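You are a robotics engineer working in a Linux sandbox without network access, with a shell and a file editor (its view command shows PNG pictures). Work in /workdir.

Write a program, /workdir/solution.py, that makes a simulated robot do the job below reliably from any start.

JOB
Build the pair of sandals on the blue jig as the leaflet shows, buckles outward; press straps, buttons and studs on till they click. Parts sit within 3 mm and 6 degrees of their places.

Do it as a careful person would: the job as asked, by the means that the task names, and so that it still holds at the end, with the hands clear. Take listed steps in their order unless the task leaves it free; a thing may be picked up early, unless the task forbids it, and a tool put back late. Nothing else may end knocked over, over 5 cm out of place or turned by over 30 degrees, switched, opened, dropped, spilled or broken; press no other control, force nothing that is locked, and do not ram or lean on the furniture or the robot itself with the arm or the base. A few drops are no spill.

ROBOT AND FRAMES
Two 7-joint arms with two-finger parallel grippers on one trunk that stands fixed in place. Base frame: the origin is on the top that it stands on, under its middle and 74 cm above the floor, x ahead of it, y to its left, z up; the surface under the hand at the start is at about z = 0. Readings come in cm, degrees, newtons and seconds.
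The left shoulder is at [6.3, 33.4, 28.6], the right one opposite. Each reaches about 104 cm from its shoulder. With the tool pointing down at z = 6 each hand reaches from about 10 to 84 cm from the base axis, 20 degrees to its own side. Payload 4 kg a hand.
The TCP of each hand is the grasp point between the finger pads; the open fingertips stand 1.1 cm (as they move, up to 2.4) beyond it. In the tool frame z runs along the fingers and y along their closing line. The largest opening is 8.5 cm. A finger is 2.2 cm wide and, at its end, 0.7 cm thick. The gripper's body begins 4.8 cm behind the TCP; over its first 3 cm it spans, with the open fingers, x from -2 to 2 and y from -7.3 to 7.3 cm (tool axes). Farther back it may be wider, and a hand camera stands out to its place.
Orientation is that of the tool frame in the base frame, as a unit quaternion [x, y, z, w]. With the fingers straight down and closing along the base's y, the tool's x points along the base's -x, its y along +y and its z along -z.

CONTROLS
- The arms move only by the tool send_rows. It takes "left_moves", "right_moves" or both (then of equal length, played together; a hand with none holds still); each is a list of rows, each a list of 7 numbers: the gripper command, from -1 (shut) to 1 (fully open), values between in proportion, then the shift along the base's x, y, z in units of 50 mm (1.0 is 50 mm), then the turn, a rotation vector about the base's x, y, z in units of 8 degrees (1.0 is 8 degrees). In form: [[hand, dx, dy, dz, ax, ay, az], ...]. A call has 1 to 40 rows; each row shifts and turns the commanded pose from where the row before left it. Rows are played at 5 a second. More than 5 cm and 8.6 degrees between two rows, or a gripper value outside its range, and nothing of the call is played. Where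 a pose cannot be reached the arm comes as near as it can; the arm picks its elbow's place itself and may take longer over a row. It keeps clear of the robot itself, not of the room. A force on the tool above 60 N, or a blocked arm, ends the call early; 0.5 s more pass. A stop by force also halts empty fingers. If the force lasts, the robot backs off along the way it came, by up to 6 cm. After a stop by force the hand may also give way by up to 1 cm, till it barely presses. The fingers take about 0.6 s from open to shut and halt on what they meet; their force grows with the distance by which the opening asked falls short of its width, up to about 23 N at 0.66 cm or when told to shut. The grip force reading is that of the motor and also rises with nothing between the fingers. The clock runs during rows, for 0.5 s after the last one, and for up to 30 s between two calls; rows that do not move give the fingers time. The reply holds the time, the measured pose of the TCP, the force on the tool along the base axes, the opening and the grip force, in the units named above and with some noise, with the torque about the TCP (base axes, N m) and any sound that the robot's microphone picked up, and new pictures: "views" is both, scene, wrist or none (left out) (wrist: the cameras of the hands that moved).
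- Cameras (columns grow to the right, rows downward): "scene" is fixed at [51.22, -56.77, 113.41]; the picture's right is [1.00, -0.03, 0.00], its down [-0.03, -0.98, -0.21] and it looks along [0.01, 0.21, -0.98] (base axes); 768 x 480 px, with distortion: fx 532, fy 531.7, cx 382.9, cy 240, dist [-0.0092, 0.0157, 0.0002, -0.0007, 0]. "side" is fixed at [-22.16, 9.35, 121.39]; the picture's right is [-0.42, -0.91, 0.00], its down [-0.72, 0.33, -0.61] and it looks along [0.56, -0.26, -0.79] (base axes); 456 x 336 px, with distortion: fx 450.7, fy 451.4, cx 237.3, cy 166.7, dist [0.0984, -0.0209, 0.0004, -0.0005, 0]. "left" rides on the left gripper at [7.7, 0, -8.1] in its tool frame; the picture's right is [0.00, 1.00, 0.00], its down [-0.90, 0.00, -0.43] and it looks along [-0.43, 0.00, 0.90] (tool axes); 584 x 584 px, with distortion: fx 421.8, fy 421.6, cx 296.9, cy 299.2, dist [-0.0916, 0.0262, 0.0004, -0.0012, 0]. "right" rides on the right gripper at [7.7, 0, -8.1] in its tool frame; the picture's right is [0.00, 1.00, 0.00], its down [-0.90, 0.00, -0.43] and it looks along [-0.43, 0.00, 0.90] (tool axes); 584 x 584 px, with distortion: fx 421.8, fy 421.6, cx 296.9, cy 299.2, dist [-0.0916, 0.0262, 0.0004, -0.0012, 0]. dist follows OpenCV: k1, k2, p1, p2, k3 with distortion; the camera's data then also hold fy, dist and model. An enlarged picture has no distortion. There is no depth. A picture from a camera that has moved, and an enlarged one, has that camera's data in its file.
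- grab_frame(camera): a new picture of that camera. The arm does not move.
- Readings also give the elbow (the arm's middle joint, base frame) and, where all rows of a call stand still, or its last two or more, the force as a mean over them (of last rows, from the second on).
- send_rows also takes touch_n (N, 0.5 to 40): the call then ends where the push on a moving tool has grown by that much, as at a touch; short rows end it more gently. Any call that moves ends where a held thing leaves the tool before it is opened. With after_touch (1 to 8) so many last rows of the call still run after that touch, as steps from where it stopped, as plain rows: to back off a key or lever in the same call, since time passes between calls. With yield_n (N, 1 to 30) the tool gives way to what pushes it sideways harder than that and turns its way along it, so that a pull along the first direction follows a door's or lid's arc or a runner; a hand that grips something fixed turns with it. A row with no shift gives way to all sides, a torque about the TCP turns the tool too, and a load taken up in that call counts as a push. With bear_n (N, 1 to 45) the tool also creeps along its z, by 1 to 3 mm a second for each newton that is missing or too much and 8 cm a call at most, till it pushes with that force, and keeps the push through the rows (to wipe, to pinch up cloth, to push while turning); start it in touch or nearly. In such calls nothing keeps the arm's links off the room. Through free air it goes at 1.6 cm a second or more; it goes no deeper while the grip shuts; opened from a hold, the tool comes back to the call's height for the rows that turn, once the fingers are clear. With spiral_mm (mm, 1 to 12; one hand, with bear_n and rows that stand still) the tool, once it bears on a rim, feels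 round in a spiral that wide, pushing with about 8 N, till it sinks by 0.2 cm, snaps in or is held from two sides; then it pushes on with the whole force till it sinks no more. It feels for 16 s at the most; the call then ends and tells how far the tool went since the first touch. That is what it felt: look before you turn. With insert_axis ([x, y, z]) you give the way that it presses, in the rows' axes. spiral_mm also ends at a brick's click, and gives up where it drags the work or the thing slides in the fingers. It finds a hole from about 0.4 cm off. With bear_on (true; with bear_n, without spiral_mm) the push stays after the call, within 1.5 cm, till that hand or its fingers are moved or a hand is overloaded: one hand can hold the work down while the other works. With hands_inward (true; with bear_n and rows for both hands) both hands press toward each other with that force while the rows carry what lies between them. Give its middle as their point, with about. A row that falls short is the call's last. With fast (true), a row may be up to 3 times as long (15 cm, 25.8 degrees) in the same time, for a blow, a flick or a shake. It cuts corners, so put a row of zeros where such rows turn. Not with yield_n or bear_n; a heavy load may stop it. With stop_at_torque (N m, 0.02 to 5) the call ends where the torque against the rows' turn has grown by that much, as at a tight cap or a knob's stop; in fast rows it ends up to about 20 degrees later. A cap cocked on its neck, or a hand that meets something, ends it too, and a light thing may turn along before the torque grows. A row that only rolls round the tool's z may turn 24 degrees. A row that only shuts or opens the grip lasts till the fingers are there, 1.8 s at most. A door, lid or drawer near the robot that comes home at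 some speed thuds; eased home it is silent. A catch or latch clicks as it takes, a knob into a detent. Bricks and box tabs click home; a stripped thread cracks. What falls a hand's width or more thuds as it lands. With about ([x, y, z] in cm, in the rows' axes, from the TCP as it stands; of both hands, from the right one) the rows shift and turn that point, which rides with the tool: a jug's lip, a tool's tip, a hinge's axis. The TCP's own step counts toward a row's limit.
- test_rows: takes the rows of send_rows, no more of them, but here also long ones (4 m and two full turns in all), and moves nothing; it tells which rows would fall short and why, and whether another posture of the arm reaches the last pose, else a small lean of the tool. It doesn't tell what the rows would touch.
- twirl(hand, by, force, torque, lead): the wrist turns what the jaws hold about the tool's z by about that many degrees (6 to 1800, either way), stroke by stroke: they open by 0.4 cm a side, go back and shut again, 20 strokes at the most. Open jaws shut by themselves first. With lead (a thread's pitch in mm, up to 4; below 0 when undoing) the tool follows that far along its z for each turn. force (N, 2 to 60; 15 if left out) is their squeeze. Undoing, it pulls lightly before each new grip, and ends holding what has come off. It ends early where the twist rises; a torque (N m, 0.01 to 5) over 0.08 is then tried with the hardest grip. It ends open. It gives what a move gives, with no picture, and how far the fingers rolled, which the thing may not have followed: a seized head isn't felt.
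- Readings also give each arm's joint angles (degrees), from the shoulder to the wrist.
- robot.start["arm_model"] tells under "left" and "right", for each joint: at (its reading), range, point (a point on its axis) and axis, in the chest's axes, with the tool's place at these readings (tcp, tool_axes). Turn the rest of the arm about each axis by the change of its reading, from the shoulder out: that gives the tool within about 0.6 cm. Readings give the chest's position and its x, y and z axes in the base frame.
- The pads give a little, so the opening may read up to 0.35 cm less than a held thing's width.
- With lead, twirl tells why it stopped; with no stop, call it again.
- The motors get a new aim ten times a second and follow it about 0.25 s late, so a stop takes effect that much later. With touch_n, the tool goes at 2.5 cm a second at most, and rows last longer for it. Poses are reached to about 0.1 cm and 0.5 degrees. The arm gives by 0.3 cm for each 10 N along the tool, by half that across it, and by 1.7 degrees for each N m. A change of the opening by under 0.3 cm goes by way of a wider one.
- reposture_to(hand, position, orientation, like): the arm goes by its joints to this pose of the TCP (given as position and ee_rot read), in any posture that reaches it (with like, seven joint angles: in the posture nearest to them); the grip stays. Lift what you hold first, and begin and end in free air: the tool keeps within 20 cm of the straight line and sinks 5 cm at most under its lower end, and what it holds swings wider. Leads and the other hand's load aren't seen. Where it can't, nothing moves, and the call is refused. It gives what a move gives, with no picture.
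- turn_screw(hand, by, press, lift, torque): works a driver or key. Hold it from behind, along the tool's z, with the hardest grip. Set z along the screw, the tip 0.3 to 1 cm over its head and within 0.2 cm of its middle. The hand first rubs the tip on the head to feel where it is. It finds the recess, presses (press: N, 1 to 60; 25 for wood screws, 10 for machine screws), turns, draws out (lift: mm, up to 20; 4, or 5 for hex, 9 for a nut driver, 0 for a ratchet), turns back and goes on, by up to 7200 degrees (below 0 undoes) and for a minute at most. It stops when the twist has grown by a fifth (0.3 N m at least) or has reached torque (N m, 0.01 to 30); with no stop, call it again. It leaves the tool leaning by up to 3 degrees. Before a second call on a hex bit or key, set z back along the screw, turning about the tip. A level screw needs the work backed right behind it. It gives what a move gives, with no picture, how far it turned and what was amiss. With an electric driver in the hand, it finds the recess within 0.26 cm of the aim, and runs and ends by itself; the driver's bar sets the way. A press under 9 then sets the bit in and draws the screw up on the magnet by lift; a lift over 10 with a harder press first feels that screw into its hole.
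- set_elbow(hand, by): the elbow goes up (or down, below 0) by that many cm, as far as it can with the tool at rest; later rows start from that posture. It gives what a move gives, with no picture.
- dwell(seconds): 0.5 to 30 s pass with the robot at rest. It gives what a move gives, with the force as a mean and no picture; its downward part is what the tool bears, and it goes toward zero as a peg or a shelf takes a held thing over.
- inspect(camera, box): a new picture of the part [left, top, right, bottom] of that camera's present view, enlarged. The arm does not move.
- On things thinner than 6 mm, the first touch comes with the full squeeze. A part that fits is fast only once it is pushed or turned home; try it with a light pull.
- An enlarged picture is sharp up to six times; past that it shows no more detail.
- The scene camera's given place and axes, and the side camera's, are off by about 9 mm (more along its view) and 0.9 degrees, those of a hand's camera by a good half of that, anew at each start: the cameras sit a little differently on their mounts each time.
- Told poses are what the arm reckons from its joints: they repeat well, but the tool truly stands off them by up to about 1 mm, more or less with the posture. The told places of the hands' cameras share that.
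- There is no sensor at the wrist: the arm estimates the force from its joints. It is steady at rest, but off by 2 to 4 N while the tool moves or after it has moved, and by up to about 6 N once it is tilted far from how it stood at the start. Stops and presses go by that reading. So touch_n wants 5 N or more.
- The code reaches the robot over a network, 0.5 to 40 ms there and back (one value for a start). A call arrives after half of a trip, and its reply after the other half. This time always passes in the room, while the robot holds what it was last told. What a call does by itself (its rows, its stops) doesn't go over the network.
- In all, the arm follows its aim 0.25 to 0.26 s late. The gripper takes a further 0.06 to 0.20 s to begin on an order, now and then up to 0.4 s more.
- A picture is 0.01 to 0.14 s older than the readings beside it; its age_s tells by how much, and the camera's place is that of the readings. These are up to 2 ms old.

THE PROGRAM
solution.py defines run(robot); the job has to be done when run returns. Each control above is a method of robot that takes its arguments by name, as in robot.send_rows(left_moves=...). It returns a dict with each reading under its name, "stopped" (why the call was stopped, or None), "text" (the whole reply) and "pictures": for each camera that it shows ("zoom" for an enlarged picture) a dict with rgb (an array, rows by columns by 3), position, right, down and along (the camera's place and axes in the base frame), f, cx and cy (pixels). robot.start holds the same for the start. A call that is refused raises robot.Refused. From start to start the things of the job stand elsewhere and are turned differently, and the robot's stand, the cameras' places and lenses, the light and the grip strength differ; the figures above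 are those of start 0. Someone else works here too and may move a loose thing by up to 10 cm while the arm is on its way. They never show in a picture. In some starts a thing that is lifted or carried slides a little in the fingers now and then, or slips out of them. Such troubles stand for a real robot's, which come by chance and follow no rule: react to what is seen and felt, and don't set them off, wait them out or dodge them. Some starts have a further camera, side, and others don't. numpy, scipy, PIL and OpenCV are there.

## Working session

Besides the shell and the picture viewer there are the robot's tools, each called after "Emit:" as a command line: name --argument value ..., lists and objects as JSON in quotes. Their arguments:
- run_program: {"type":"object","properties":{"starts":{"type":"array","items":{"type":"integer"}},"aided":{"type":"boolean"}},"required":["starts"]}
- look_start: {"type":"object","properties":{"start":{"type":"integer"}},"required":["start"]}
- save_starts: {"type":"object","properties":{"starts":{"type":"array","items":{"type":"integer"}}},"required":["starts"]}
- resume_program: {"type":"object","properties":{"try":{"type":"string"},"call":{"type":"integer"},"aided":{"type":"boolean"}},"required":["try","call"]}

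Start 0 reads:
time: 0.0
left_position: [37.61, -0.9, 24.86]
left_ee_rot: [0.0, 1.0, 0.0, 0.0]
left_contact_force: [0.0, 0.0, 0.0]
left_moment: [0.0, 0.0, 0.0]
left_finger_gap: 8.52
left_gripper_force: 0.0
left_joint angles: [38.5, 24.5, -12.3, 86.9, 5.4, 69.2, 128.3]
left_elbow: [19.89, 22.61, 66.89]
right_position: [39.44, -56.06, 31.77]
right_ee_rot: [0.0, 1.0, 0.0, 0.0]
right_contact_force: [0.0, 0.0, 0.0]
right_moment: [0.0, 0.0, 0.0]
right_finger_gap: 8.52
right_gripper_force: 0.0
right_joint angles: [-15.4, 13.9, 25.1, 89.5, -6.0, 77.9, -138.8]
right_elbow: [15.8, -36.28, 69.41]
chest position: [-0.0, -0.0, 28.56]
chest axes: [[1.0, 0.0, 0.0], [0.0, 1.0, 0.0], [0.0, 0.0, 1.0]]
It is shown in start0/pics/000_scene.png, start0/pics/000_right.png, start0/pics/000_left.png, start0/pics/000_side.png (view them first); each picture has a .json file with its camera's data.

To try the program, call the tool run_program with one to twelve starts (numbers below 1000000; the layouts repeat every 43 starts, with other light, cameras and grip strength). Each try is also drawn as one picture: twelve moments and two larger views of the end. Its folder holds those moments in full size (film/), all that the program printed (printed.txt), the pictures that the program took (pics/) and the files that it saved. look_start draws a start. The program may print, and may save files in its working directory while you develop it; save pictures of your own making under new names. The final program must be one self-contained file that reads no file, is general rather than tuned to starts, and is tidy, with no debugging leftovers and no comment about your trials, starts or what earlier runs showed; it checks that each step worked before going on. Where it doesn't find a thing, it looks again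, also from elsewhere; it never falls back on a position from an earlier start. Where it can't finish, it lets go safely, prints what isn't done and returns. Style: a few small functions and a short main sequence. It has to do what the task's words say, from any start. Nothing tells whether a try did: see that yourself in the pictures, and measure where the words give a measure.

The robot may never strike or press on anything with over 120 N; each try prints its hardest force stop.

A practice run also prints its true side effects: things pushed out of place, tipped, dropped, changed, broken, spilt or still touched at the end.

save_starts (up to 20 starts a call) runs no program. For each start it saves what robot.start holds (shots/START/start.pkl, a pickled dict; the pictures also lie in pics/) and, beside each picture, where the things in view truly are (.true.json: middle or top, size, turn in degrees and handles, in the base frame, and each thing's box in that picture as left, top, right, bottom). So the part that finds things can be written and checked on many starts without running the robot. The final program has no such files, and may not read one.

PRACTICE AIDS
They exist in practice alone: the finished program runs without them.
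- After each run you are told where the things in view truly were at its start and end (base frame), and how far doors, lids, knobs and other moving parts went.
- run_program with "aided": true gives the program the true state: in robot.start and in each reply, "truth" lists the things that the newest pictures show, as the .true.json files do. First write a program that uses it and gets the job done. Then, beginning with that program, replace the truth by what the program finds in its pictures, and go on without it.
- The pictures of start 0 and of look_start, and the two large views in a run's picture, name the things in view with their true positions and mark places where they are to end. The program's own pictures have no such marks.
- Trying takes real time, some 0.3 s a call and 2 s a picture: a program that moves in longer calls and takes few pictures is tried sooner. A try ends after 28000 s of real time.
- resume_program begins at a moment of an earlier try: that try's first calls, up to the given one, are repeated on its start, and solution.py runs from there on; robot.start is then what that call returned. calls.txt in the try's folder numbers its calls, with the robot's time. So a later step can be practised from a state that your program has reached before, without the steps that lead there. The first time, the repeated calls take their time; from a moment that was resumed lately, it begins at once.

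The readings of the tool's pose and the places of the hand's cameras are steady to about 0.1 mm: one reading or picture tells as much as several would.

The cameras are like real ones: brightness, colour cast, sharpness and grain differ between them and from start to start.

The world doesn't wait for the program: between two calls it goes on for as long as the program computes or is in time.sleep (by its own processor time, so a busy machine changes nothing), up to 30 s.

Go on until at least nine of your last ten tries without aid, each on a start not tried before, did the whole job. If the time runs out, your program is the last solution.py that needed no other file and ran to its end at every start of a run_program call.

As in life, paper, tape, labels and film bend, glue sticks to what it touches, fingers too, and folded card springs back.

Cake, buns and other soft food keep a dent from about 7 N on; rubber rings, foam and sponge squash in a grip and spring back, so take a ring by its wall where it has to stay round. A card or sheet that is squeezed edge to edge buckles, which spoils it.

```bash
cd /workdir; ls -laR . | head -50; cat start0/pics/*.json; nproc; free -g
```

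```text
.:
total 16
drwxr-xr-x  4 agent agent 4096 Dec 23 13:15 .
drwxr-xr-x 22 root  root  4096 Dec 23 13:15 ..
drwxr-xr-x  2 agent agent 4096 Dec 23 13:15 pics
drwxr-xr-x  3 agent agent 4096 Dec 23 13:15 start0

./pics:
total 8
drwxr-xr-x 2 agent agent 4096 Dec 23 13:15 .
drwxr-xr-x 4 agent agent 4096 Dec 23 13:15 ..

./start0:
total 12
drwxr-xr-x 3 agent agent 4096 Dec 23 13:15 .
drwxr-xr-x 4 agent agent 4096 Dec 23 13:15 ..
drwxr-xr-x 2 agent agent 4096 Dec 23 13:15 pics

./start0/pics:
total 1596
drwxr-xr-x 2 agent agent   4096 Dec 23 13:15 .
drwxr-xr-x 3 agent agent   4096 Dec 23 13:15 ..
-rw-r--r-- 1 agent agent    270 Jan  1  1970 000_left.json
-rw-r--r-- 1 agent agent 467213 Jan  1  1970 000_left.png
-rw-r--r-- 1 agent agent    273 Jan  1  1970 000_right.json
-rw-r--r-- 1 agent agent 383993 Jan  1  1970 000_right.png
-rw-r--r-- 1 agent agent    276 Jan  1  1970 000_scene.json
-rw-r--r-- 1 agent agent 489610 Jan  1  1970 000_scene.png
-rw-r--r-- 1 agent agent    274 Jan  1  1970 000_side.json
-rw-r--r-- 1 agent agent 260327 Jan  1  1970 000_side.png
{"position": [29.93, -0.96, 33.07], "right": [0.0004, 1.0, -0.001], "down": [0.9028, 0.0001, 0.4301], "along": [0.4301, -0.0011, -0.9028], "f": 421.8, "cx": 296.9, "cy": 299.2, "fy": 421.6, "dist": [-0.0916, 0.0262, 0.0004, -0.0012, 0], "model": "radial", "age_s": 0.05}{"position": [31.71, -56.05, 39.86], "right": [0.0003, 1.0, -0.0009], "down": [0.9024, 0.0001, 0.4307], "along": [0.4307, -0.0009, -0.9024], "f": 421.8, "cx": 296.9, "cy": 299.2, "fy": 421.6, "dist": [-0.0916, 0.0262, 0.0004, -0.0012, 0], "model": "radial", "age_s": 0.048}{"position": [51.22, -56.77, 113.41], "right": [0.9996, -0.0267, 0.0], "down": [-0.0261, -0.9775, -0.2093], "along": [0.0056, 0.2093, -0.9778], "f": 532.0, "cx": 382.9, "cy": 240.0, "fy":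 531.7, "dist": [-0.0092, 0.0157, 0.0002, -0.0007, 0], "model": "radial", "age_s": 0.044}{"position": [-22.16, 9.35, 121.39], "right": [-0.4195, -0.9077, 0.0], "down": [-0.7162, 0.331, -0.6144], "along": [0.5577, -0.2578, -0.789], "f": 450.7, "cx": 237.3, "cy": 166.7, "fy": 451.4, "dist": [0.0984, -0.0209, 0.0004, -0.0005, 0], "model": "radial", "age_s": 0.053}2
               total        used        free      shared  buff/cache   available
Mem:               3           0           3           0           0           3
Swap:              0           0           0
```

View /workdir/start0/pics/000_scene.png

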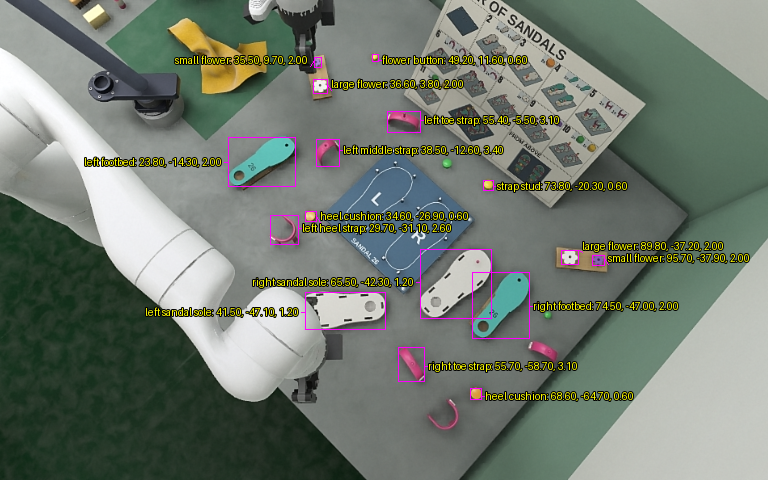

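View /workdir/start0/pics/000_right.png

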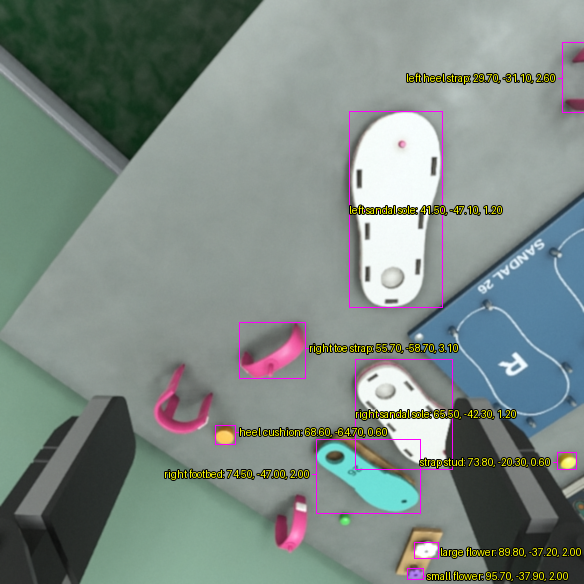

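View /workdir/start0/pics/000_left.png

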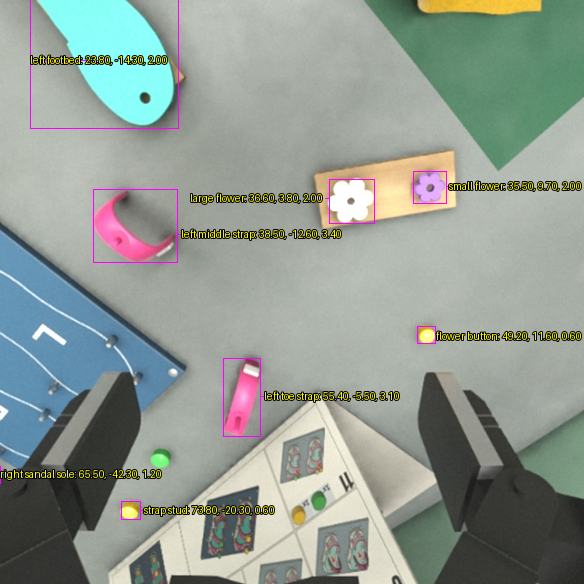

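View /workdir/start0/pics/000_side.png

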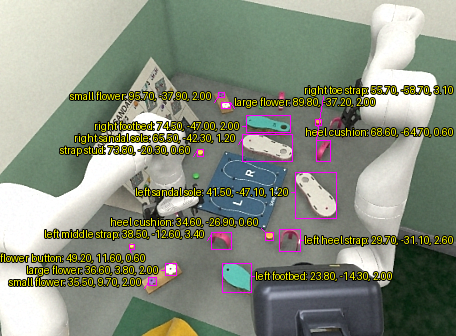

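Emit:
save_starts --starts '[0,1,2,3,4,5,6,7,8,9,10,11,12,13,14,15,16,17,18,19]'

```text
shots/0: start.pkl, pics/000_scene.true.json, pics/000_right.true.json, pics/000_left.true.json, pics/000_side.true.json
shots/1: start.pkl, pics/000_scene.true.json, pics/000_right.true.json, pics/000_left.true.json, pics/000_side.true.json
shots/2: start.pkl, pics/000_scene.true.json, pics/000_right.true.json, pics/000_left.true.json, pics/000_side.true.json
shots/3: start.pkl, pics/000_scene.true.json, pics/000_right.true.json, pics/000_left.true.json, pics/000_side.true.json
shots/4: start.pkl, pics/000_scene.true.json, pics/000_right.true.json, pics/000_left.true.json, pics/000_side.true.json
shots/5: start.pkl, pics/000_scene.true.json, pics/000_right.true.json, pics/000_left.true.json, pics/000_side.true.json
shots/6: start.pkl, pics/000_scene.true.json, pics/000_right.true.json, pics/000_left.true.json, pics/000_side.true.json
shots/7: start.pkl, pics/000_scene.true.json, pics/000_right.true.json, pics/000_left.true.json, pics/000_side.true.json
shots/8: start.pkl, pics/000_scene.true.json, pics/000_right.true.json, pics/000_left.true.json, pics/000_side.true.json
shots/9: start.pkl, pics/000_scene.true.json, pics/000_right.true.json, pics/000_left.true.json, pics/000_side.true.json
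shots/10: start.pkl, pics/000_scene.true.json, pics/000_right.true.json, pics/000_left.true.json, pics/000_side.true.json
shots/11: start.pkl, pics/000_scene.true.json, pics/000_right.true.json, pics/000_left.true.json, pics/000_side.true.json
shots/12: start.pkl, pics/000_scene.true.json, pics/000_right.true.json, pics/000_left.true.json, pics/000_side.true.json
shots/13: start.pkl, pics/000_scene.true.json, pics/000_right.true.json, pics/000_left.true.json, pics/000_side.true.json
shots/14: start.pkl, pics/000_scene.true.json, pics/000_right.true.json, pics/000_left.true.json, pics/000_side.true.json
shots/15: start.pkl, pics/000_scene.true.json, pics/000_right.true.json, pics/000_left.true.json, pics/000_side.true.json
shots/16: start.pkl, pics/000_scene.true.json, pics/000_right.true.json, pics/000_left.true.json, pics/000_side.true.json
shots/17: start.pkl, pics/000_scene.true.json, pics/000_right.true.json, pics/000_left.true.json, pics/000_side.true.json
shots/18: start.pkl, pics/000_scene.true.json, pics/000_right.true.json, pics/000_left.true.json, pics/000_side.true.json
shots/19: start.pkl, pics/000_scene.true.json, pics/000_right.true.json, pics/000_left.true.json, pics/000_side.true.json
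```

```bash
cd /workdir; ls shots/0 shots/0/pics; cat shots/0/pics/000_scene.true.json; echo; python3 -c "
import pickle
d=pickle.load(open('shots/0/start.pkl','rb'))
for k,v in d.items():
    if k=='pictures':
        for c,p in v.items(): print(c,{a:(b if a!='rgb' else b.shape) for a,b in p.items()})
    else: print(k,repr(v))
"; python3 -V; pip list 2>/dev/null; which gcc g++
```

```text
shots/0:
pics
start.pkl

shots/0/pics:
000_left.json
000_left.png
000_left.true.json
000_right.json
000_right.png
000_right.true.json
000_scene.json
000_scene.png
000_scene.true.json
000_side.json
000_side.png
000_side.true.json
{"time_s": 0.0, "things": [{"name": "left sandal sole", "centre": [41.5, -47.1, 1.2], "size": [7.8, 18.1, 2.3], "yaw": 93.0, "tilt": 0, "foot_top_z": [0.0, 2.3], "box": [305, 292, 385, 329]}, {"name": "left footbed", "centre": [23.8, -14.3, 2.0], "size": [5.8, 16.2, 0.6], "yaw": -54.0, "tilt": 0, "foot_top_z": [1.7, 2.3], "box": [228, 137, 295, 186]}, {"name": "heel cushion", "centre": [34.6, -26.9, 0.6], "size": [2.2, 2.2, 1.3], "yaw": -97.0, "tilt": 0, "foot_top_z": [0.0, 1.3], "box": [305, 211, 316, 221]}, {"name": "large flower", "centre": [36.6, 3.8, 2.0], "size": [3.2, 3.2, 0.5], "yaw": -80.0, "tilt": 0, "foot_top_z": [1.7, 2.2], "box": [313, 79, 327, 93]}, {"name": "small flower", "centre": [35.5, 9.7, 2.0], "size": [2.3, 2.3, 0.5], "yaw": -80.0, "tilt": 0, "foot_top_z": [1.7, 2.2], "box": [314, 57, 321, 67]}, {"name": "right sandal sole", "centre": [65.5, -42.3, 1.2], "size": [7.8, 18.1, 2.3], "yaw": -49.0, "tilt": 0, "foot_top_z": [0.0, 2.3], "box": [420, 249, 491, 318]}, {"name": "right footbed", "centre": [74.5, -47.0, 2.0], "size": [5.8, 16.2, 0.6], "yaw": -42.0, "tilt": 0, "foot_top_z": [1.7, 2.3], "box": [472, 272, 529, 338]}, {"name": "heel cushion",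 "centre": [68.6, -64.7, 0.6], "size": [2.2, 2.2, 1.3], "yaw": -92.0, "tilt": 0, "foot_top_z": [0.0, 1.3], "box": [470, 388, 481, 399]}, {"name": "large flower", "centre": [89.8, -37.2, 2.0], "size": [3.2, 3.2, 0.5], "yaw": -7.0, "tilt": 0, "foot_top_z": [1.7, 2.2], "box": [561, 250, 578, 264]}, {"name": "small flower", "centre": [95.7, -37.9, 2.0], "size": [2.3, 2.3, 0.5], "yaw": -7.0, "tilt": 0, "foot_top_z": [1.7, 2.2], "box": [592, 255, 604, 265]}, {"name": "left toe strap", "centre": [55.4, -5.5, 3.1], "size": [7.1, 2.6, 6.2], "yaw": -25.0, "tilt": 0, "foot_top_z": [0.0, 6.2], "box": [387, 111, 420, 132]}, {"name": "left middle strap", "centre": [38.5, -12.6, 3.4], "size": [5.5, 2.6, 6.7], "yaw": -146.0, "tilt": 0, "foot_top_z": [0.0, 6.7], "box": [316, 139, 339, 166]}, {"name": "left heel strap", "centre": [29.7, -31.1, 2.6], "size": [5.5, 4.5, 5.2], "yaw": 54.0, "tilt": 0, "foot_top_z": [0.0, 5.2], "box": [270, 215, 298, 244]}, {"name": "flower button", "centre": [49.2, 11.6, 0.6], "size": [1.4, 1.4, 1.2], "yaw": -67.0, "tilt": 0, "foot_top_z": [0.0, 1.2], "box": [372, 54, 378, 61]}, {"name": "strap stud", "centre": [73.8, -20.3, 0.6], "size": [2.0, 2.0, 1.2], "yaw": 17.0, "tilt": 0, "foot_top_z": [0.0, 1.2], "box": [483, 180, 493, 190]}, {"name": "right toe strap", "centre": [55.7, -58.7, 3.1], "size": [7.1, 2.6, 6.2], "yaw": -50.0, "tilt": 0, "foot_top_z": [0.0, 6.2], "box": [398, 347, 424, 381]}]}
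stopped None
text 'time: 0.0\nleft_position: [37.61, -0.9, 24.86]\nleft_ee_rot: [0.0, 1.0, 0.0, 0.0]\nleft_contact_force: [0.0, 0.0, 0.0]\nleft_moment: [0.0, 0.0, 0.0]\nleft_finger_gap: 8.52\nleft_gripper_force: 0.0\nleft_joint angles: [38.5, 24.5, -12.3, 86.9, 5.4, 69.2, 128.3]\nleft_elbow: [19.89, 22.61, 66.89]\nright_position: [39.44, -56.06, 31.77]\nright_ee_rot: [0.0, 1.0, 0.0, 0.0]\nright_contact_force: [0.0, 0.0, 0.0]\nright_moment: [0.0, 0.0, 0.0]\nright_finger_gap: 8.52\nright_gripper_force: 0.0\nright_joint angles: [-15.4, 13.9, 25.1, 89.5, -6.0, 77.9, -138.8]\nright_elbow: [15.8, -36.28, 69.41]\nchest position: [-0.0, -0.0, 28.56]\nchest axes: [[1.0, 0.0, 0.0], [0.0, 1.0, 0.0], [0.0, 0.0, 1.0]]'
time 0.0
left_position [37.61, -0.9, 24.86]
left_ee_rot [0.0, 1.0, 0.0, 0.0]
left_contact_force [0.0, 0.0, 0.0]
left_moment [0.0, 0.0, 0.0]
left_finger_gap 8.52
left_gripper_force 0.0
left_joint angles [38.5, 24.5, -12.3, 86.9, 5.4, 69.2, 128.3]
left_elbow [19.89, 22.61, 66.89]
right_position [39.44, -56.06, 31.77]
right_ee_rot [0.0, 1.0, 0.0, 0.0]
right_contact_force [0.0, 0.0, 0.0]
right_moment [0.0, 0.0, 0.0]
right_finger_gap 8.52
right_gripper_force 0.0
right_joint angles [-15.4, 13.9, 25.1, 89.5, -6.0, 77.9, -138.8]
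right_elbow [15.8, -36.28, 69.41]
chest position [-0.0, -0.0, 28.56]
chest axes [[1.0, 0.0, 0.0], [0.0, 1.0, 0.0], [0.0, 0.0, 1.0]]
scene {'position': array([ 51.22, -56.77, 113.41]), 'right': array([ 0.9996, -0.0267,  0.    ]), 'down': array([-0.0261, -0.9775, -0.2093]), 'along': array([ 0.0056,  0.2093, -0.9778]), 'f': 532.0, 'cx': 382.9, 'cy': 240.0, 'fy': 531.7, 'dist': array([-0.0092,  0.0157,  0.0002, -0.0007,  0.    ]), 'model': 'radial', 'age_s': 0.044, 'rgb': (480, 768, 3)}
right {'position': array([ 31.71, -56.05,  39.86]), 'right': array([ 3.e-04,  1.e+00, -9.e-04]), 'down': array([9.024e-01, 1.000e-04, 4.307e-01]), 'along': array([ 4.307e-01, -9.000e-04, -9.024e-01]), 'f': 421.8, 'cx': 296.9, 'cy': 299.2, 'fy': 421.6, 'dist': array([-0.0916,  0.0262,  0.0004, -0.0012,  0.    ]), 'model': 'radial', 'age_s': 0.048, 'rgb': (584, 584, 3)}
left {'position': array([29.93, -0.96, 33.07]), 'right': array([ 4.e-04,  1.e+00, -1.e-03]), 'down': array([9.028e-01, 1.000e-04, 4.301e-01]), 'along': array([ 0.4301, -0.0011, -0.9028]), 'f': 421.8, 'cx': 296.9, 'cy': 299.2, 'fy': 421.6, 'dist': array([-0.0916,  0.0262,  0.0004, -0.0012,  0.    ]), 'model': 'radial', 'age_s': 0.05, 'rgb': (584, 584, 3)}
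side {'position': array([-22.16,   9.35, 121.39]), 'right': array([-0.4195, -0.9077,  0.    ]), 'down': array([-0.7162,  0.331 , -0.6144]), 'along': array([ 0.5577, -0.2578, -0.789 ]), 'f': 450.7, 'cx': 237.3, 'cy': 166.7, 'fy': 451.4, 'dist': array([ 0.0984, -0.0209,  0.0004, -0.0005,  0.    ]), 'model': 'radial', 'age_s': 0.053, 'rgb': (336, 456, 3)}
arm_model {'left': {'at': [38.55, 24.54, -12.33, 86.85, 5.43, 69.2, 128.28], 'range': [[-175.0, 175.0], [-126.0, 126.0], [-175.0, 175.0], [2.0, 145.0], [-175.0, 175.0], [-117.0, 117.0], [-175.0, 175.0]], 'point': [[6.0, 33.0, -12.83], [6.33, 33.42, 0.0], [13.57, 28.47, 19.14], [19.91, 22.62, 38.34], [31.5, 6.91, 30.99], [37.62, -0.87, 27.23], [37.6, -0.89, 10.48]], 'axis': [[0.0, 0.0, -1.0], [0.6232, 0.7821, 0.0], [0.3248, -0.2588, 0.9097], [0.7607, 0.643, -0.0887], [0.579, -0.7339, -0.3551], [0.7851, 0.6194, -0.0002], [-0.0001, -0.0001, -1.0]], 'slides': [False, False, False, False, False, False, False], 'tcp': [37.6, -0.89, -3.72], 'tool_axes': [[-1.0, 0.0002, 0.0001], [0.0002, 1.0, -0.0001], [-0.0001, -0.0001, -1.0]]}, 'right': {'at': [-15.43, 13.92, 25.13, 89.51, -6.0, 77.89, -138.83], 'range': [[-175.0, 175.0], [-126.0, 126.0], [-175.0, 175.0], [2.0, 145.0], [-175.0, 175.0], [-117.0, 117.0], [-175.0, 175.0]], 'point': [[6.0, -33.0, -12.83], [5.86, -33.52, 0.0], [10.56, -35.48, 20.42], [15.85, -36.34, 40.78], [31.6, -49.27, 36.35], [39.41, -56.07, 34.13], [39.42, -56.06, 17.39]], 'axis': [[0.0, 0.0, 1.0], [0.266, 0.964, 0.0], [-0.2318, 0.064, -0.9706], [0.6382, 0.7631, -0.1021], [-0.7361, 0.6437, 0.2094], [0.6583, 0.7528, 0.0001], [-0.0003, 0.0001, 1.0]], 'slides': [False, False, False, False, False, False, False], 'tcp': [39.43, -56.06, 3.18], 'tool_axes': [[-1.0, 0.0, -0.0003], [0.0, 1.0, -0.0001], [0.0003, -0.0001,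 -1.0]]}}
Python 3.13.15which: no gcc in (/usr/local/sbin:/usr/local/bin:/usr/sbin:/usr/bin:/sbin:/bin)
which: no g++ in (/usr/local/sbin:/usr/local/bin:/usr/sbin:/usr/bin:/sbin:/bin)
```

Emit:
save_starts --starts '[20,21,22,23,24,25,26,27,28,29]'

```text
shots/20: start.pkl, pics/000_scene.true.json, pics/000_right.true.json, pics/000_left.true.json, pics/000_side.true.json
shots/21: start.pkl, pics/000_scene.true.json, pics/000_right.true.json, pics/000_left.true.json, pics/000_side.true.json
shots/22: start.pkl, pics/000_scene.true.json, pics/000_right.true.json, pics/000_left.true.json, pics/000_side.true.json
shots/23: start.pkl, pics/000_scene.true.json, pics/000_right.true.json, pics/000_left.true.json, pics/000_side.true.json
shots/24: start.pkl, pics/000_scene.true.json, pics/000_right.true.json, pics/000_left.true.json, pics/000_side.true.json
shots/25: start.pkl, pics/000_scene.true.json, pics/000_right.true.json, pics/000_left.true.json, pics/000_side.true.json
shots/26: start.pkl, pics/000_scene.true.json, pics/000_right.true.json, pics/000_left.true.json, pics/000_side.true.json
shots/27: start.pkl, pics/000_scene.true.json, pics/000_right.true.json, pics/000_left.true.json, pics/000_side.true.json
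shots/28: start.pkl, pics/000_scene.true.json, pics/000_right.true.json, pics/000_left.true.json, pics/000_side.true.json
shots/29: start.pkl, pics/000_scene.true.json, pics/000_right.true.json, pics/000_left.true.json, pics/000_side.true.json
```

```bash
cd /workdir; python3 -c "
import numpy, scipy, cv2, PIL; print(numpy.__version__, scipy.__version__, cv2.__version__, PIL.__version__)
import pkgutil; print([m.name for m in pkgutil.iter_modules() if 'site-packages' in str(m.module_finder)])
"
mkdir -p v; python3 -c "
import cv2, numpy as np
for k in range(5):
    ims=[cv2.imread(f'shots/{i}/pics/000_scene.png') for i in range(k*6,k*6+6)]
    for i,im in enumerate(ims): cv2.putText(im,str(k*6+i),(10,30),0,1,(0,0,255),2)
    cv2.imwrite(f'v/m{k}.png',np.vstack([np.hstack(ims[j*2:j*2+2]) for j in range(3)]))
"
```

```text
2.3.5 1.16.1 4.12.0 12.3.0
['OpenGL', 'PIL', 'absl', 'etils', 'fsspec', 'glfw', 'importlib_resources', 'mujoco', 'numpy', 'scipy', 'typing_extensions', 'zipp']
```

View /workdir/v/m0.png

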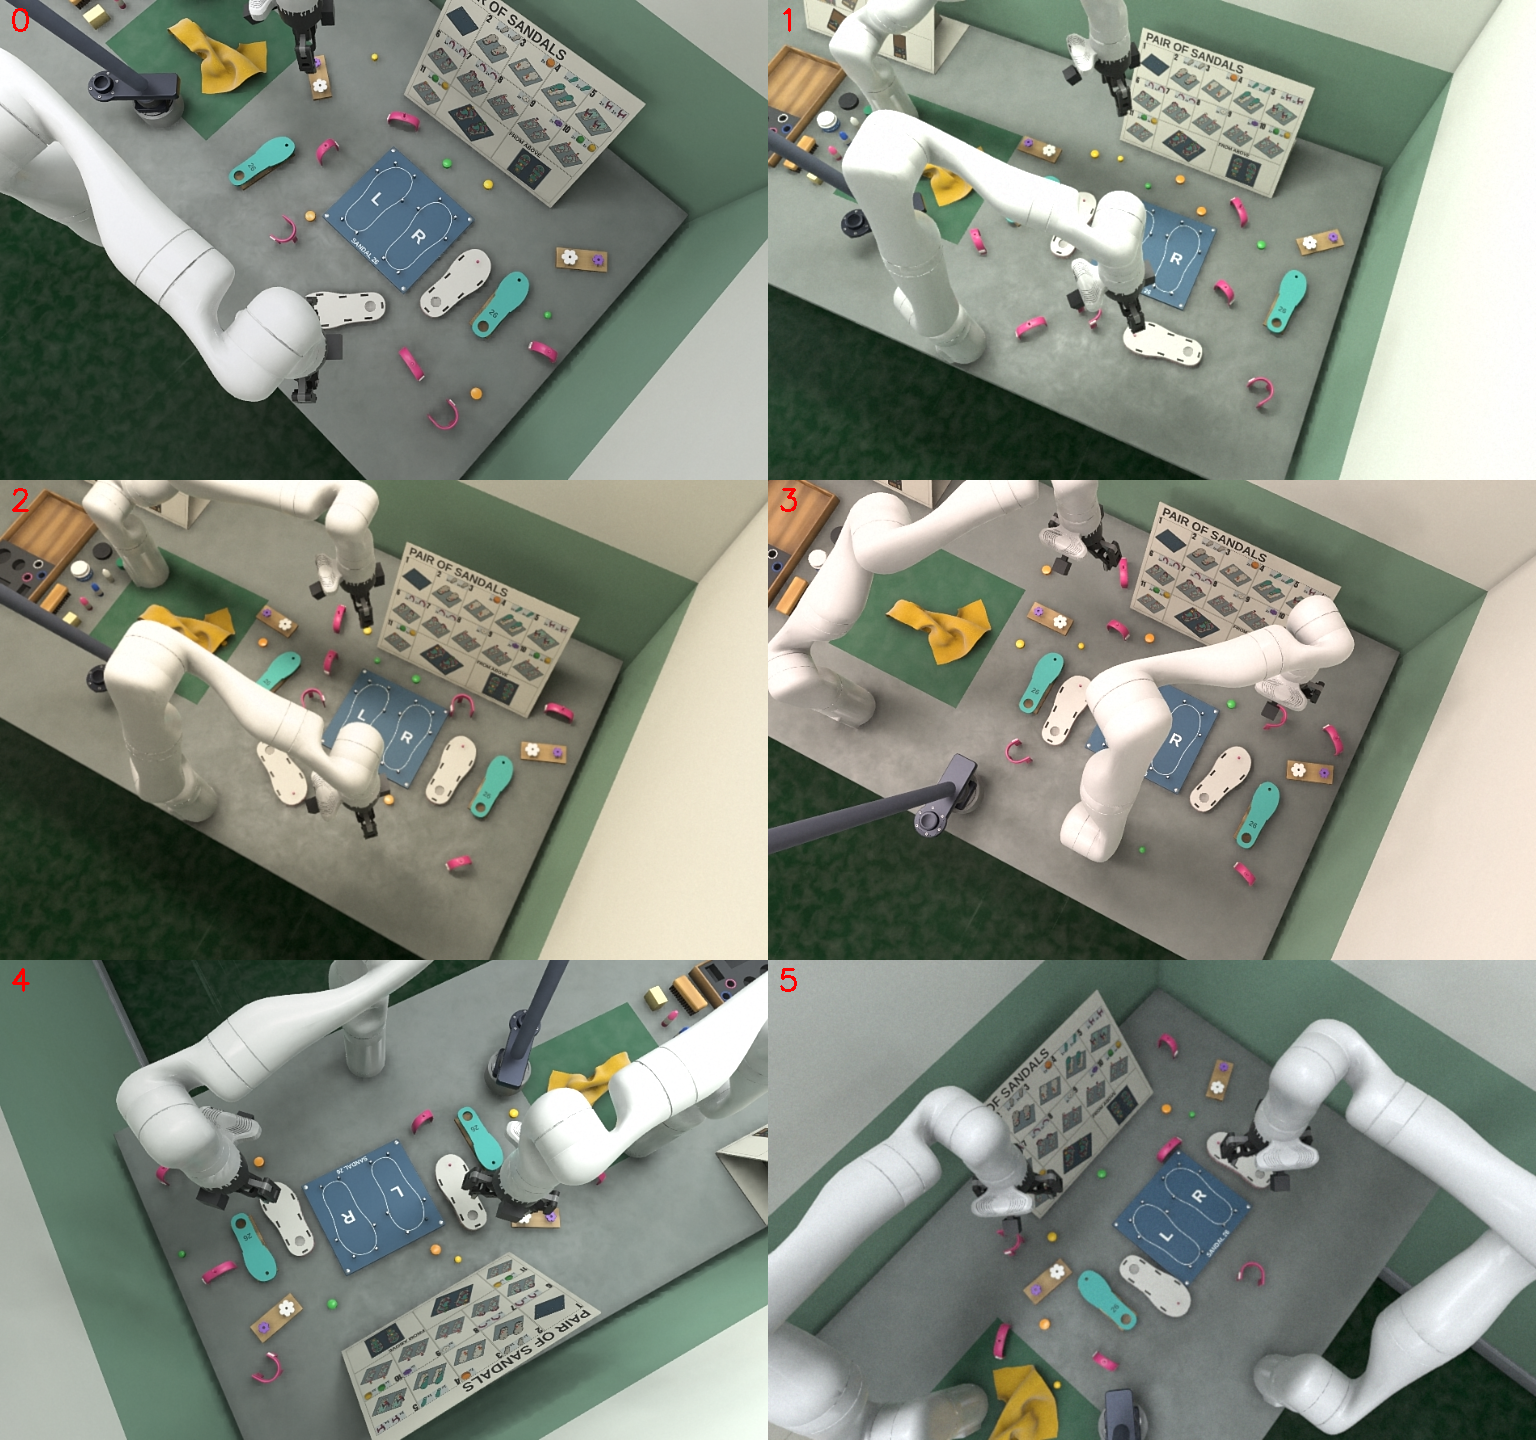

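View /workdir/v/m1.png

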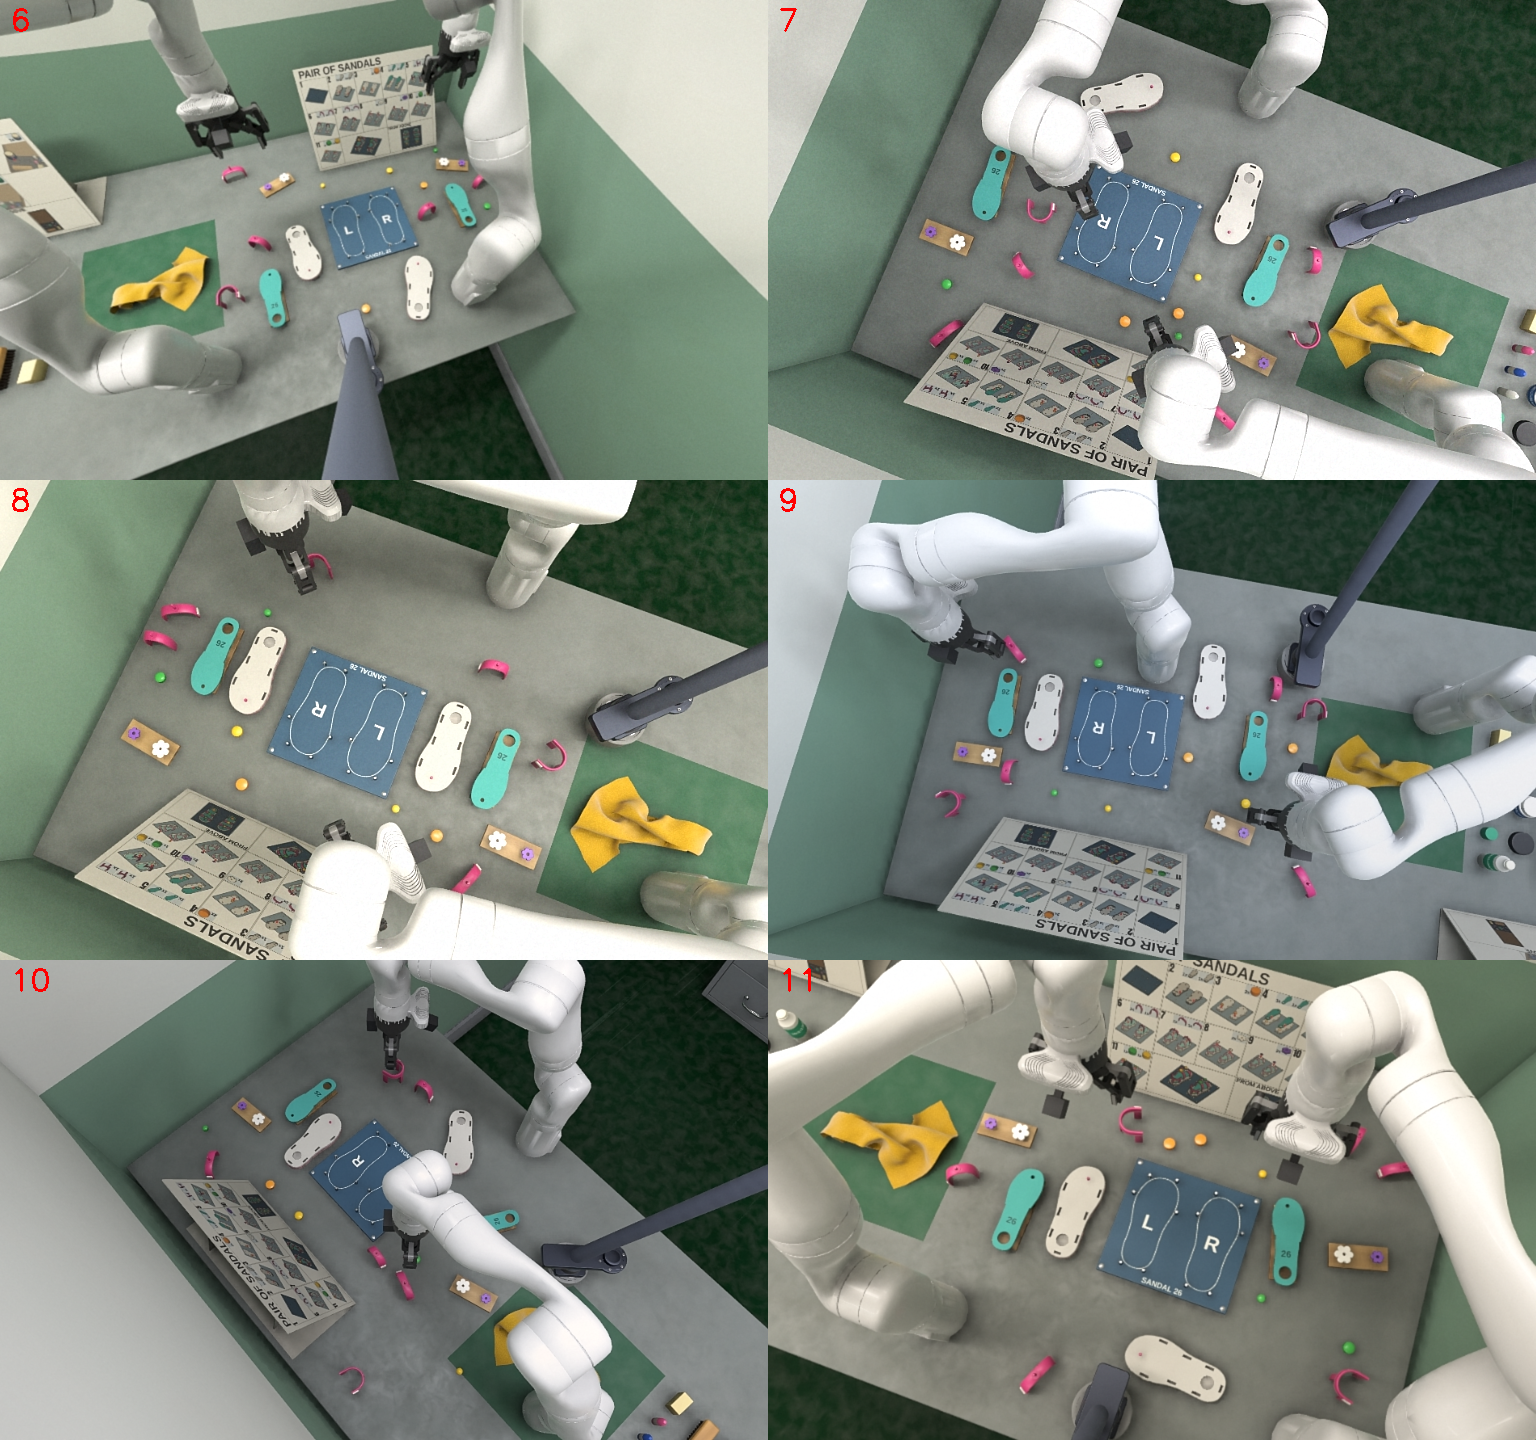

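```bash
cd /workdir; cat > solution.py <<'E'
def run(robot):
    for box in ([370,50,590,245],[385,60,480,150],[450,90,580,190],[375,110,470,200],[410,150,540,240]):
        r=robot.inspect(camera="scene",box=box)
        print(r["text"]); print({k:(v if k!='rgb' else v.shape) for k,v in r["pictures"]["zoom"].items()})
    print(robot.start.get("truth"))
    print(dir(robot))
E
```

```text
(no output)
```

Emit:
run_program --starts '[2]' --aided true

```text
start 2: the program ran to its end; ended at 0 s after 5 calls; force stops 0; side effects: none; picture: runs/003_start2/film.png
truly, at the start (base frame, cm): left sandal sole middle [26.9, -31.4, 1.2], turned -165.0 degrees; left footbed middle [30.9, -7.1, 2.0], turned -58.0 degrees; heel cushion middle [30.2, 3.4, 0.6], turned -53.0 degrees; large flower middle [37.0, 6.3, 2.0], turned -51.0 degrees; small flower middle [33.2, 11.0, 2.0], turned -51.0 degrees; right sandal sole middle [65.6, -42.9, 1.2], turned -47.0 degrees; right footbed middle [73.4, -49.6, 2.0], turned -47.0 degrees; heel cushion middle [49.4, -45.5, 0.6], turned -36.0 degrees; large flower middle [85.9, -43.8, 2.0], turned -23.0 degrees; small flower middle [91.4, -46.2, 2.0], turned -23.0 degrees; left toe strap middle [51.0, 4.0, 3.1], turned -127.0 degrees; left middle strap middle [45.4, -8.0, 3.4], turned 42.0 degrees; left heel strap middle [38.6, -16.7, 2.6], turned -179.0 degrees; flower button middle [20.5, 6.3, 0.6], turned 87.0 degrees; strap stud middle [57.0, -0.9, 0.6], turned -161.0 degrees; right toe strap middle [95.5, -37.0, 3.1], turned 145.0 degrees
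truly, at the end (base frame, cm): left sandal sole middle [26.9, -31.4, 1.2], turned -165.0 degrees; left footbed middle [30.9, -7.1, 2.0], turned -58.0 degrees; heel cushion middle [30.2, 3.4, 0.6], turned -53.0 degrees; large flower middle [37.0, 6.3, 2.0], turned -51.0 degrees; small flower middle [33.2, 11.0, 2.0], turned -51.0 degrees; right sandal sole middle [65.6, -42.9, 1.2], turned -47.0 degrees; right footbed middle [73.4, -49.6, 2.0], turned -47.0 degrees; heel cushion middle [49.4, -45.5, 0.6], turned -36.0 degrees; large flower middle [85.9, -43.8, 2.0], turned -23.0 degrees; small flower middle [91.4, -46.2, 2.0], turned -23.0 degrees; left toe strap middle [51.0, 4.0, 3.1], turned -127.0 degrees; left middle strap middle [45.4, -8.0, 3.4], turned 42.0 degrees; left heel strap middle [38.6, -16.7, 2.6], turned -179.0 degrees; flower button middle [20.5, 6.3, 0.6], turned 87.0 degrees; strap stud middle [57.0, -0.9, 0.6], turned -161.0 degrees; right toe strap middle [95.5, -37.0, 3.1], turned 145.0 degrees
'yaw': -165.0, 'tilt': 0, 'foot_top_z': [0.0, 2.3]}, {'name': 'left footbed', 'centre': [30.9, -7.1, 2.0], 'size': [5.8, 16.2, 0.6], 'yaw': -58.0, 'tilt': 0, 'foot_top_z': [1.7, 2.3]}, {'name': 'heel cushion', 'centre': [30.2, 3.4, 0.6], 'size': [2.2, 2.2, 1.3], 'yaw': -53.0, 'tilt': 0, 'foot_top_z': [0.0, 1.3]}, {'name': 'large flower', 'centre': [37.0, 6.3, 2.0], 'size': [3.2, 3.2, 0.5], 'yaw': -51.0, 'tilt': 0, 'foot_top_z': [1.7, 2.2]}, {'name': 'small flower', 'centre': [33.2, 11.0, 2.0], 'size': [2.3, 2.3, 0.5], 'yaw': -51.0, 'tilt': 0, 'foot_top_z': [1.7, 2.2]}, {'name': 'right sandal sole', 'centre': [65.6, -42.9, 1.2], 'size': [7.8, 18.1, 2.3], 'yaw': -47.0, 'tilt': 0, 'foot_top_z': [0.0, 2.3]}, {'name': 'right footbed', 'centre': [73.4, -49.6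, 2.0], 'size': [5.8, 16.2, 0.6], 'yaw': -47.0, 'tilt': 0, 'foot_top_z': [1.7, 2.3]}, {'name': 'heel cushion', 'centre': [49.4, -45.5, 0.6], 'size': [2.2, 2.2, 1.3], 'yaw': -36.0, 'tilt': 0, 'foot_top_z': [0.0, 1.3]}, {'name': 'large flower', 'centre': [85.9, -43.8, 2.0], 'size': [3.2, 3.2, 0.5], 'yaw': -23.0, 'tilt': 0, 'foot_top_z': [1.7, 2.2]}, {'name': 'small flower', 'centre': [91.4, -46.2, 2.0], 'size': [2.3, 2.3, 0.5], 'yaw': -23.0, 'tilt': 0, 'foot_top_z': [1.7, 2.2]}, {'name': 'left toe strap', 'centre': [51.0, 4.0, 3.1], 'size': [7.1, 2.6, 6.2], 'yaw': -127.0, 'tilt': 0, 'foot_top_z': [0.0, 6.2]}, {'name': 'left middle strap', 'centre': [45.4, -8.0, 3.4], 'size': [5.5, 2.6, 6.7], 'yaw': 42.0, 'tilt': 0, 'foot_top_z': [0.0, 6.7]}, {'name': 'left heel strap', 'centre': [38.6, -16.7, 2.6], 'size': [5.5, 4.5, 5.2], 'yaw': -179.0, 'tilt': 0, 'foot_top_z': [0.0, 5.2]}, {'name': 'flower button', 'centre': [20.5, 6.3, 0.6], 'size': [1.4, 1.4, 1.2], 'yaw': 87.0, 'tilt': 0, 'foot_top_z': [0.0, 1.2]}, {'name': 'strap stud', 'centre': [57.0, -0.9, 0.6], 'size': [2.0, 2.0, 1.2], 'yaw': -161.0, 'tilt': 0, 'foot_top_z': [0.0, 1.2]}, {'name': 'right toe strap', 'centre': [95.5, -37.0, 3.1], 'size': [7.1, 2.6, 6.2], 'yaw': 145.0, 'tilt': 0, 'foot_top_z': [0.0, 6.2]}]
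['Refused', '__class__', '__delattr__', '__dict__', '__dir__', '__doc__', '__eq__', '__firstlineno__', '__format__', '__ge__', '__getattr__', '__getattribute__', '__getstate__', '__gt__', '__hash__', '__init__', '__init_subclass__', '__le__', '__lt__', '__module__', '__ne__', '__new__', '__reduce__', '__reduce_ex__', '__repr__', '__setattr__', '__sizeof__', '__static_attributes__', '__str__', '__subclasshook__', '__weakref__', '_answer', '_n', 'start']
```

```bash
cd /workdir; ls -R runs/003_start2; head -c 1500 runs/003_start2/printed.txt; cat runs/003_start2/calls.txt
```

```text
runs/003_start2:
calls.txt
film
film.png
pics
printed.txt
solution.py

runs/003_start2/film:
00_0s.png
01_0s.png
02_0s.png
03_0s.png
04_0s.png
05_0s.png
06_0s.png
07_0s.png
08_0s.png
09_0s.png
10_0s.png
11_0s.png

runs/003_start2/pics:
000_left.json
000_left.png
000_right.json
000_right.png
000_scene.json
000_scene.png
000_side.json
000_side.png
001_zoom.json
001_zoom.png
002_zoom.json
002_zoom.png
003_zoom.json
003_zoom.png
004_zoom.json
004_zoom.png
005_zoom.json
005_zoom.png
2.45 times; it has an f, cx and cy of its own
{'position': array([ 38.69, -77.46, 147.1 ]), 'right': array([ 0.9543, -0.299 ,  0.    ]), 'down': array([-0.2795, -0.8922, -0.3549]), 'along': array([ 0.1061,  0.3386, -0.9349]), 'f': 1559.6, 'cx': 144.9, 'cy': 467.6, 'age_s': 0.083, 'rgb': (480, 768, 3)}
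5.32 times; it has an f, cx and cy of its own
{'position': array([ 38.69, -77.46, 147.1 ]), 'right': array([ 0.9543, -0.299 ,  0.    ]), 'down': array([-0.2795, -0.8922, -0.3549]), 'along': array([ 0.1061,  0.3386, -0.9349]), 'f': 3379.4, 'cx': 119.6, 'cy': 959.0, 'age_s': 0.103, 'rgb': (480, 768, 3)}
4.78 times; it has an f, cx and cy of its own
{'position': array([ 38.69, -77.46, 147.1 ]), 'right': array([ 0.9543, -0.299 ,  0.    ]), 'down': array([-0.2795, -0.8922, -0.3549]), 'along': array([ 0.1061,  0.3386, -0.9349]), 'f': 3038.7, 'cx': -248.8, 'cy': 719.1, 'age_s': 0.113, 'rgb': (480, 768, 3)}
5.32 times; it has an f, cx and cy of its own
{'position': array([ 38.69, -77.46, 147.1 ]), 'right': array([ 0.9543, -0.299 ,  0.    ]), 'down': array([-0.2795, -0.8922, -0.3549]), 'along': array([ 0.1061,  0.3386, -0.9349]), 'f': 3382.4, 'cx': 173.0, 'cy': 693.2, 'age_s': 0.086, 'rgb': (480, 768, 3)}
5.32 times; it has an f, cx and cy of its own
{'position': array([ 38.69, -77.46, 147.1 ]), 'right': array([ 0.9543, -0.299 ,  0.    ]), 'down': array([-0.2795, -0.8922, -0.3549]), 'along': array([ 0.1061,  0.3386, -0.9349]), 'f': 3382.4, 'cx': -107.1, 'cy': 479.9, 'age_s': 0.096, 'rgb'1 0.1 s inspect
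2 0.1 s inspect
3 0.1 s inspect
4 0.1 s inspect
5 0.1 s inspect
```

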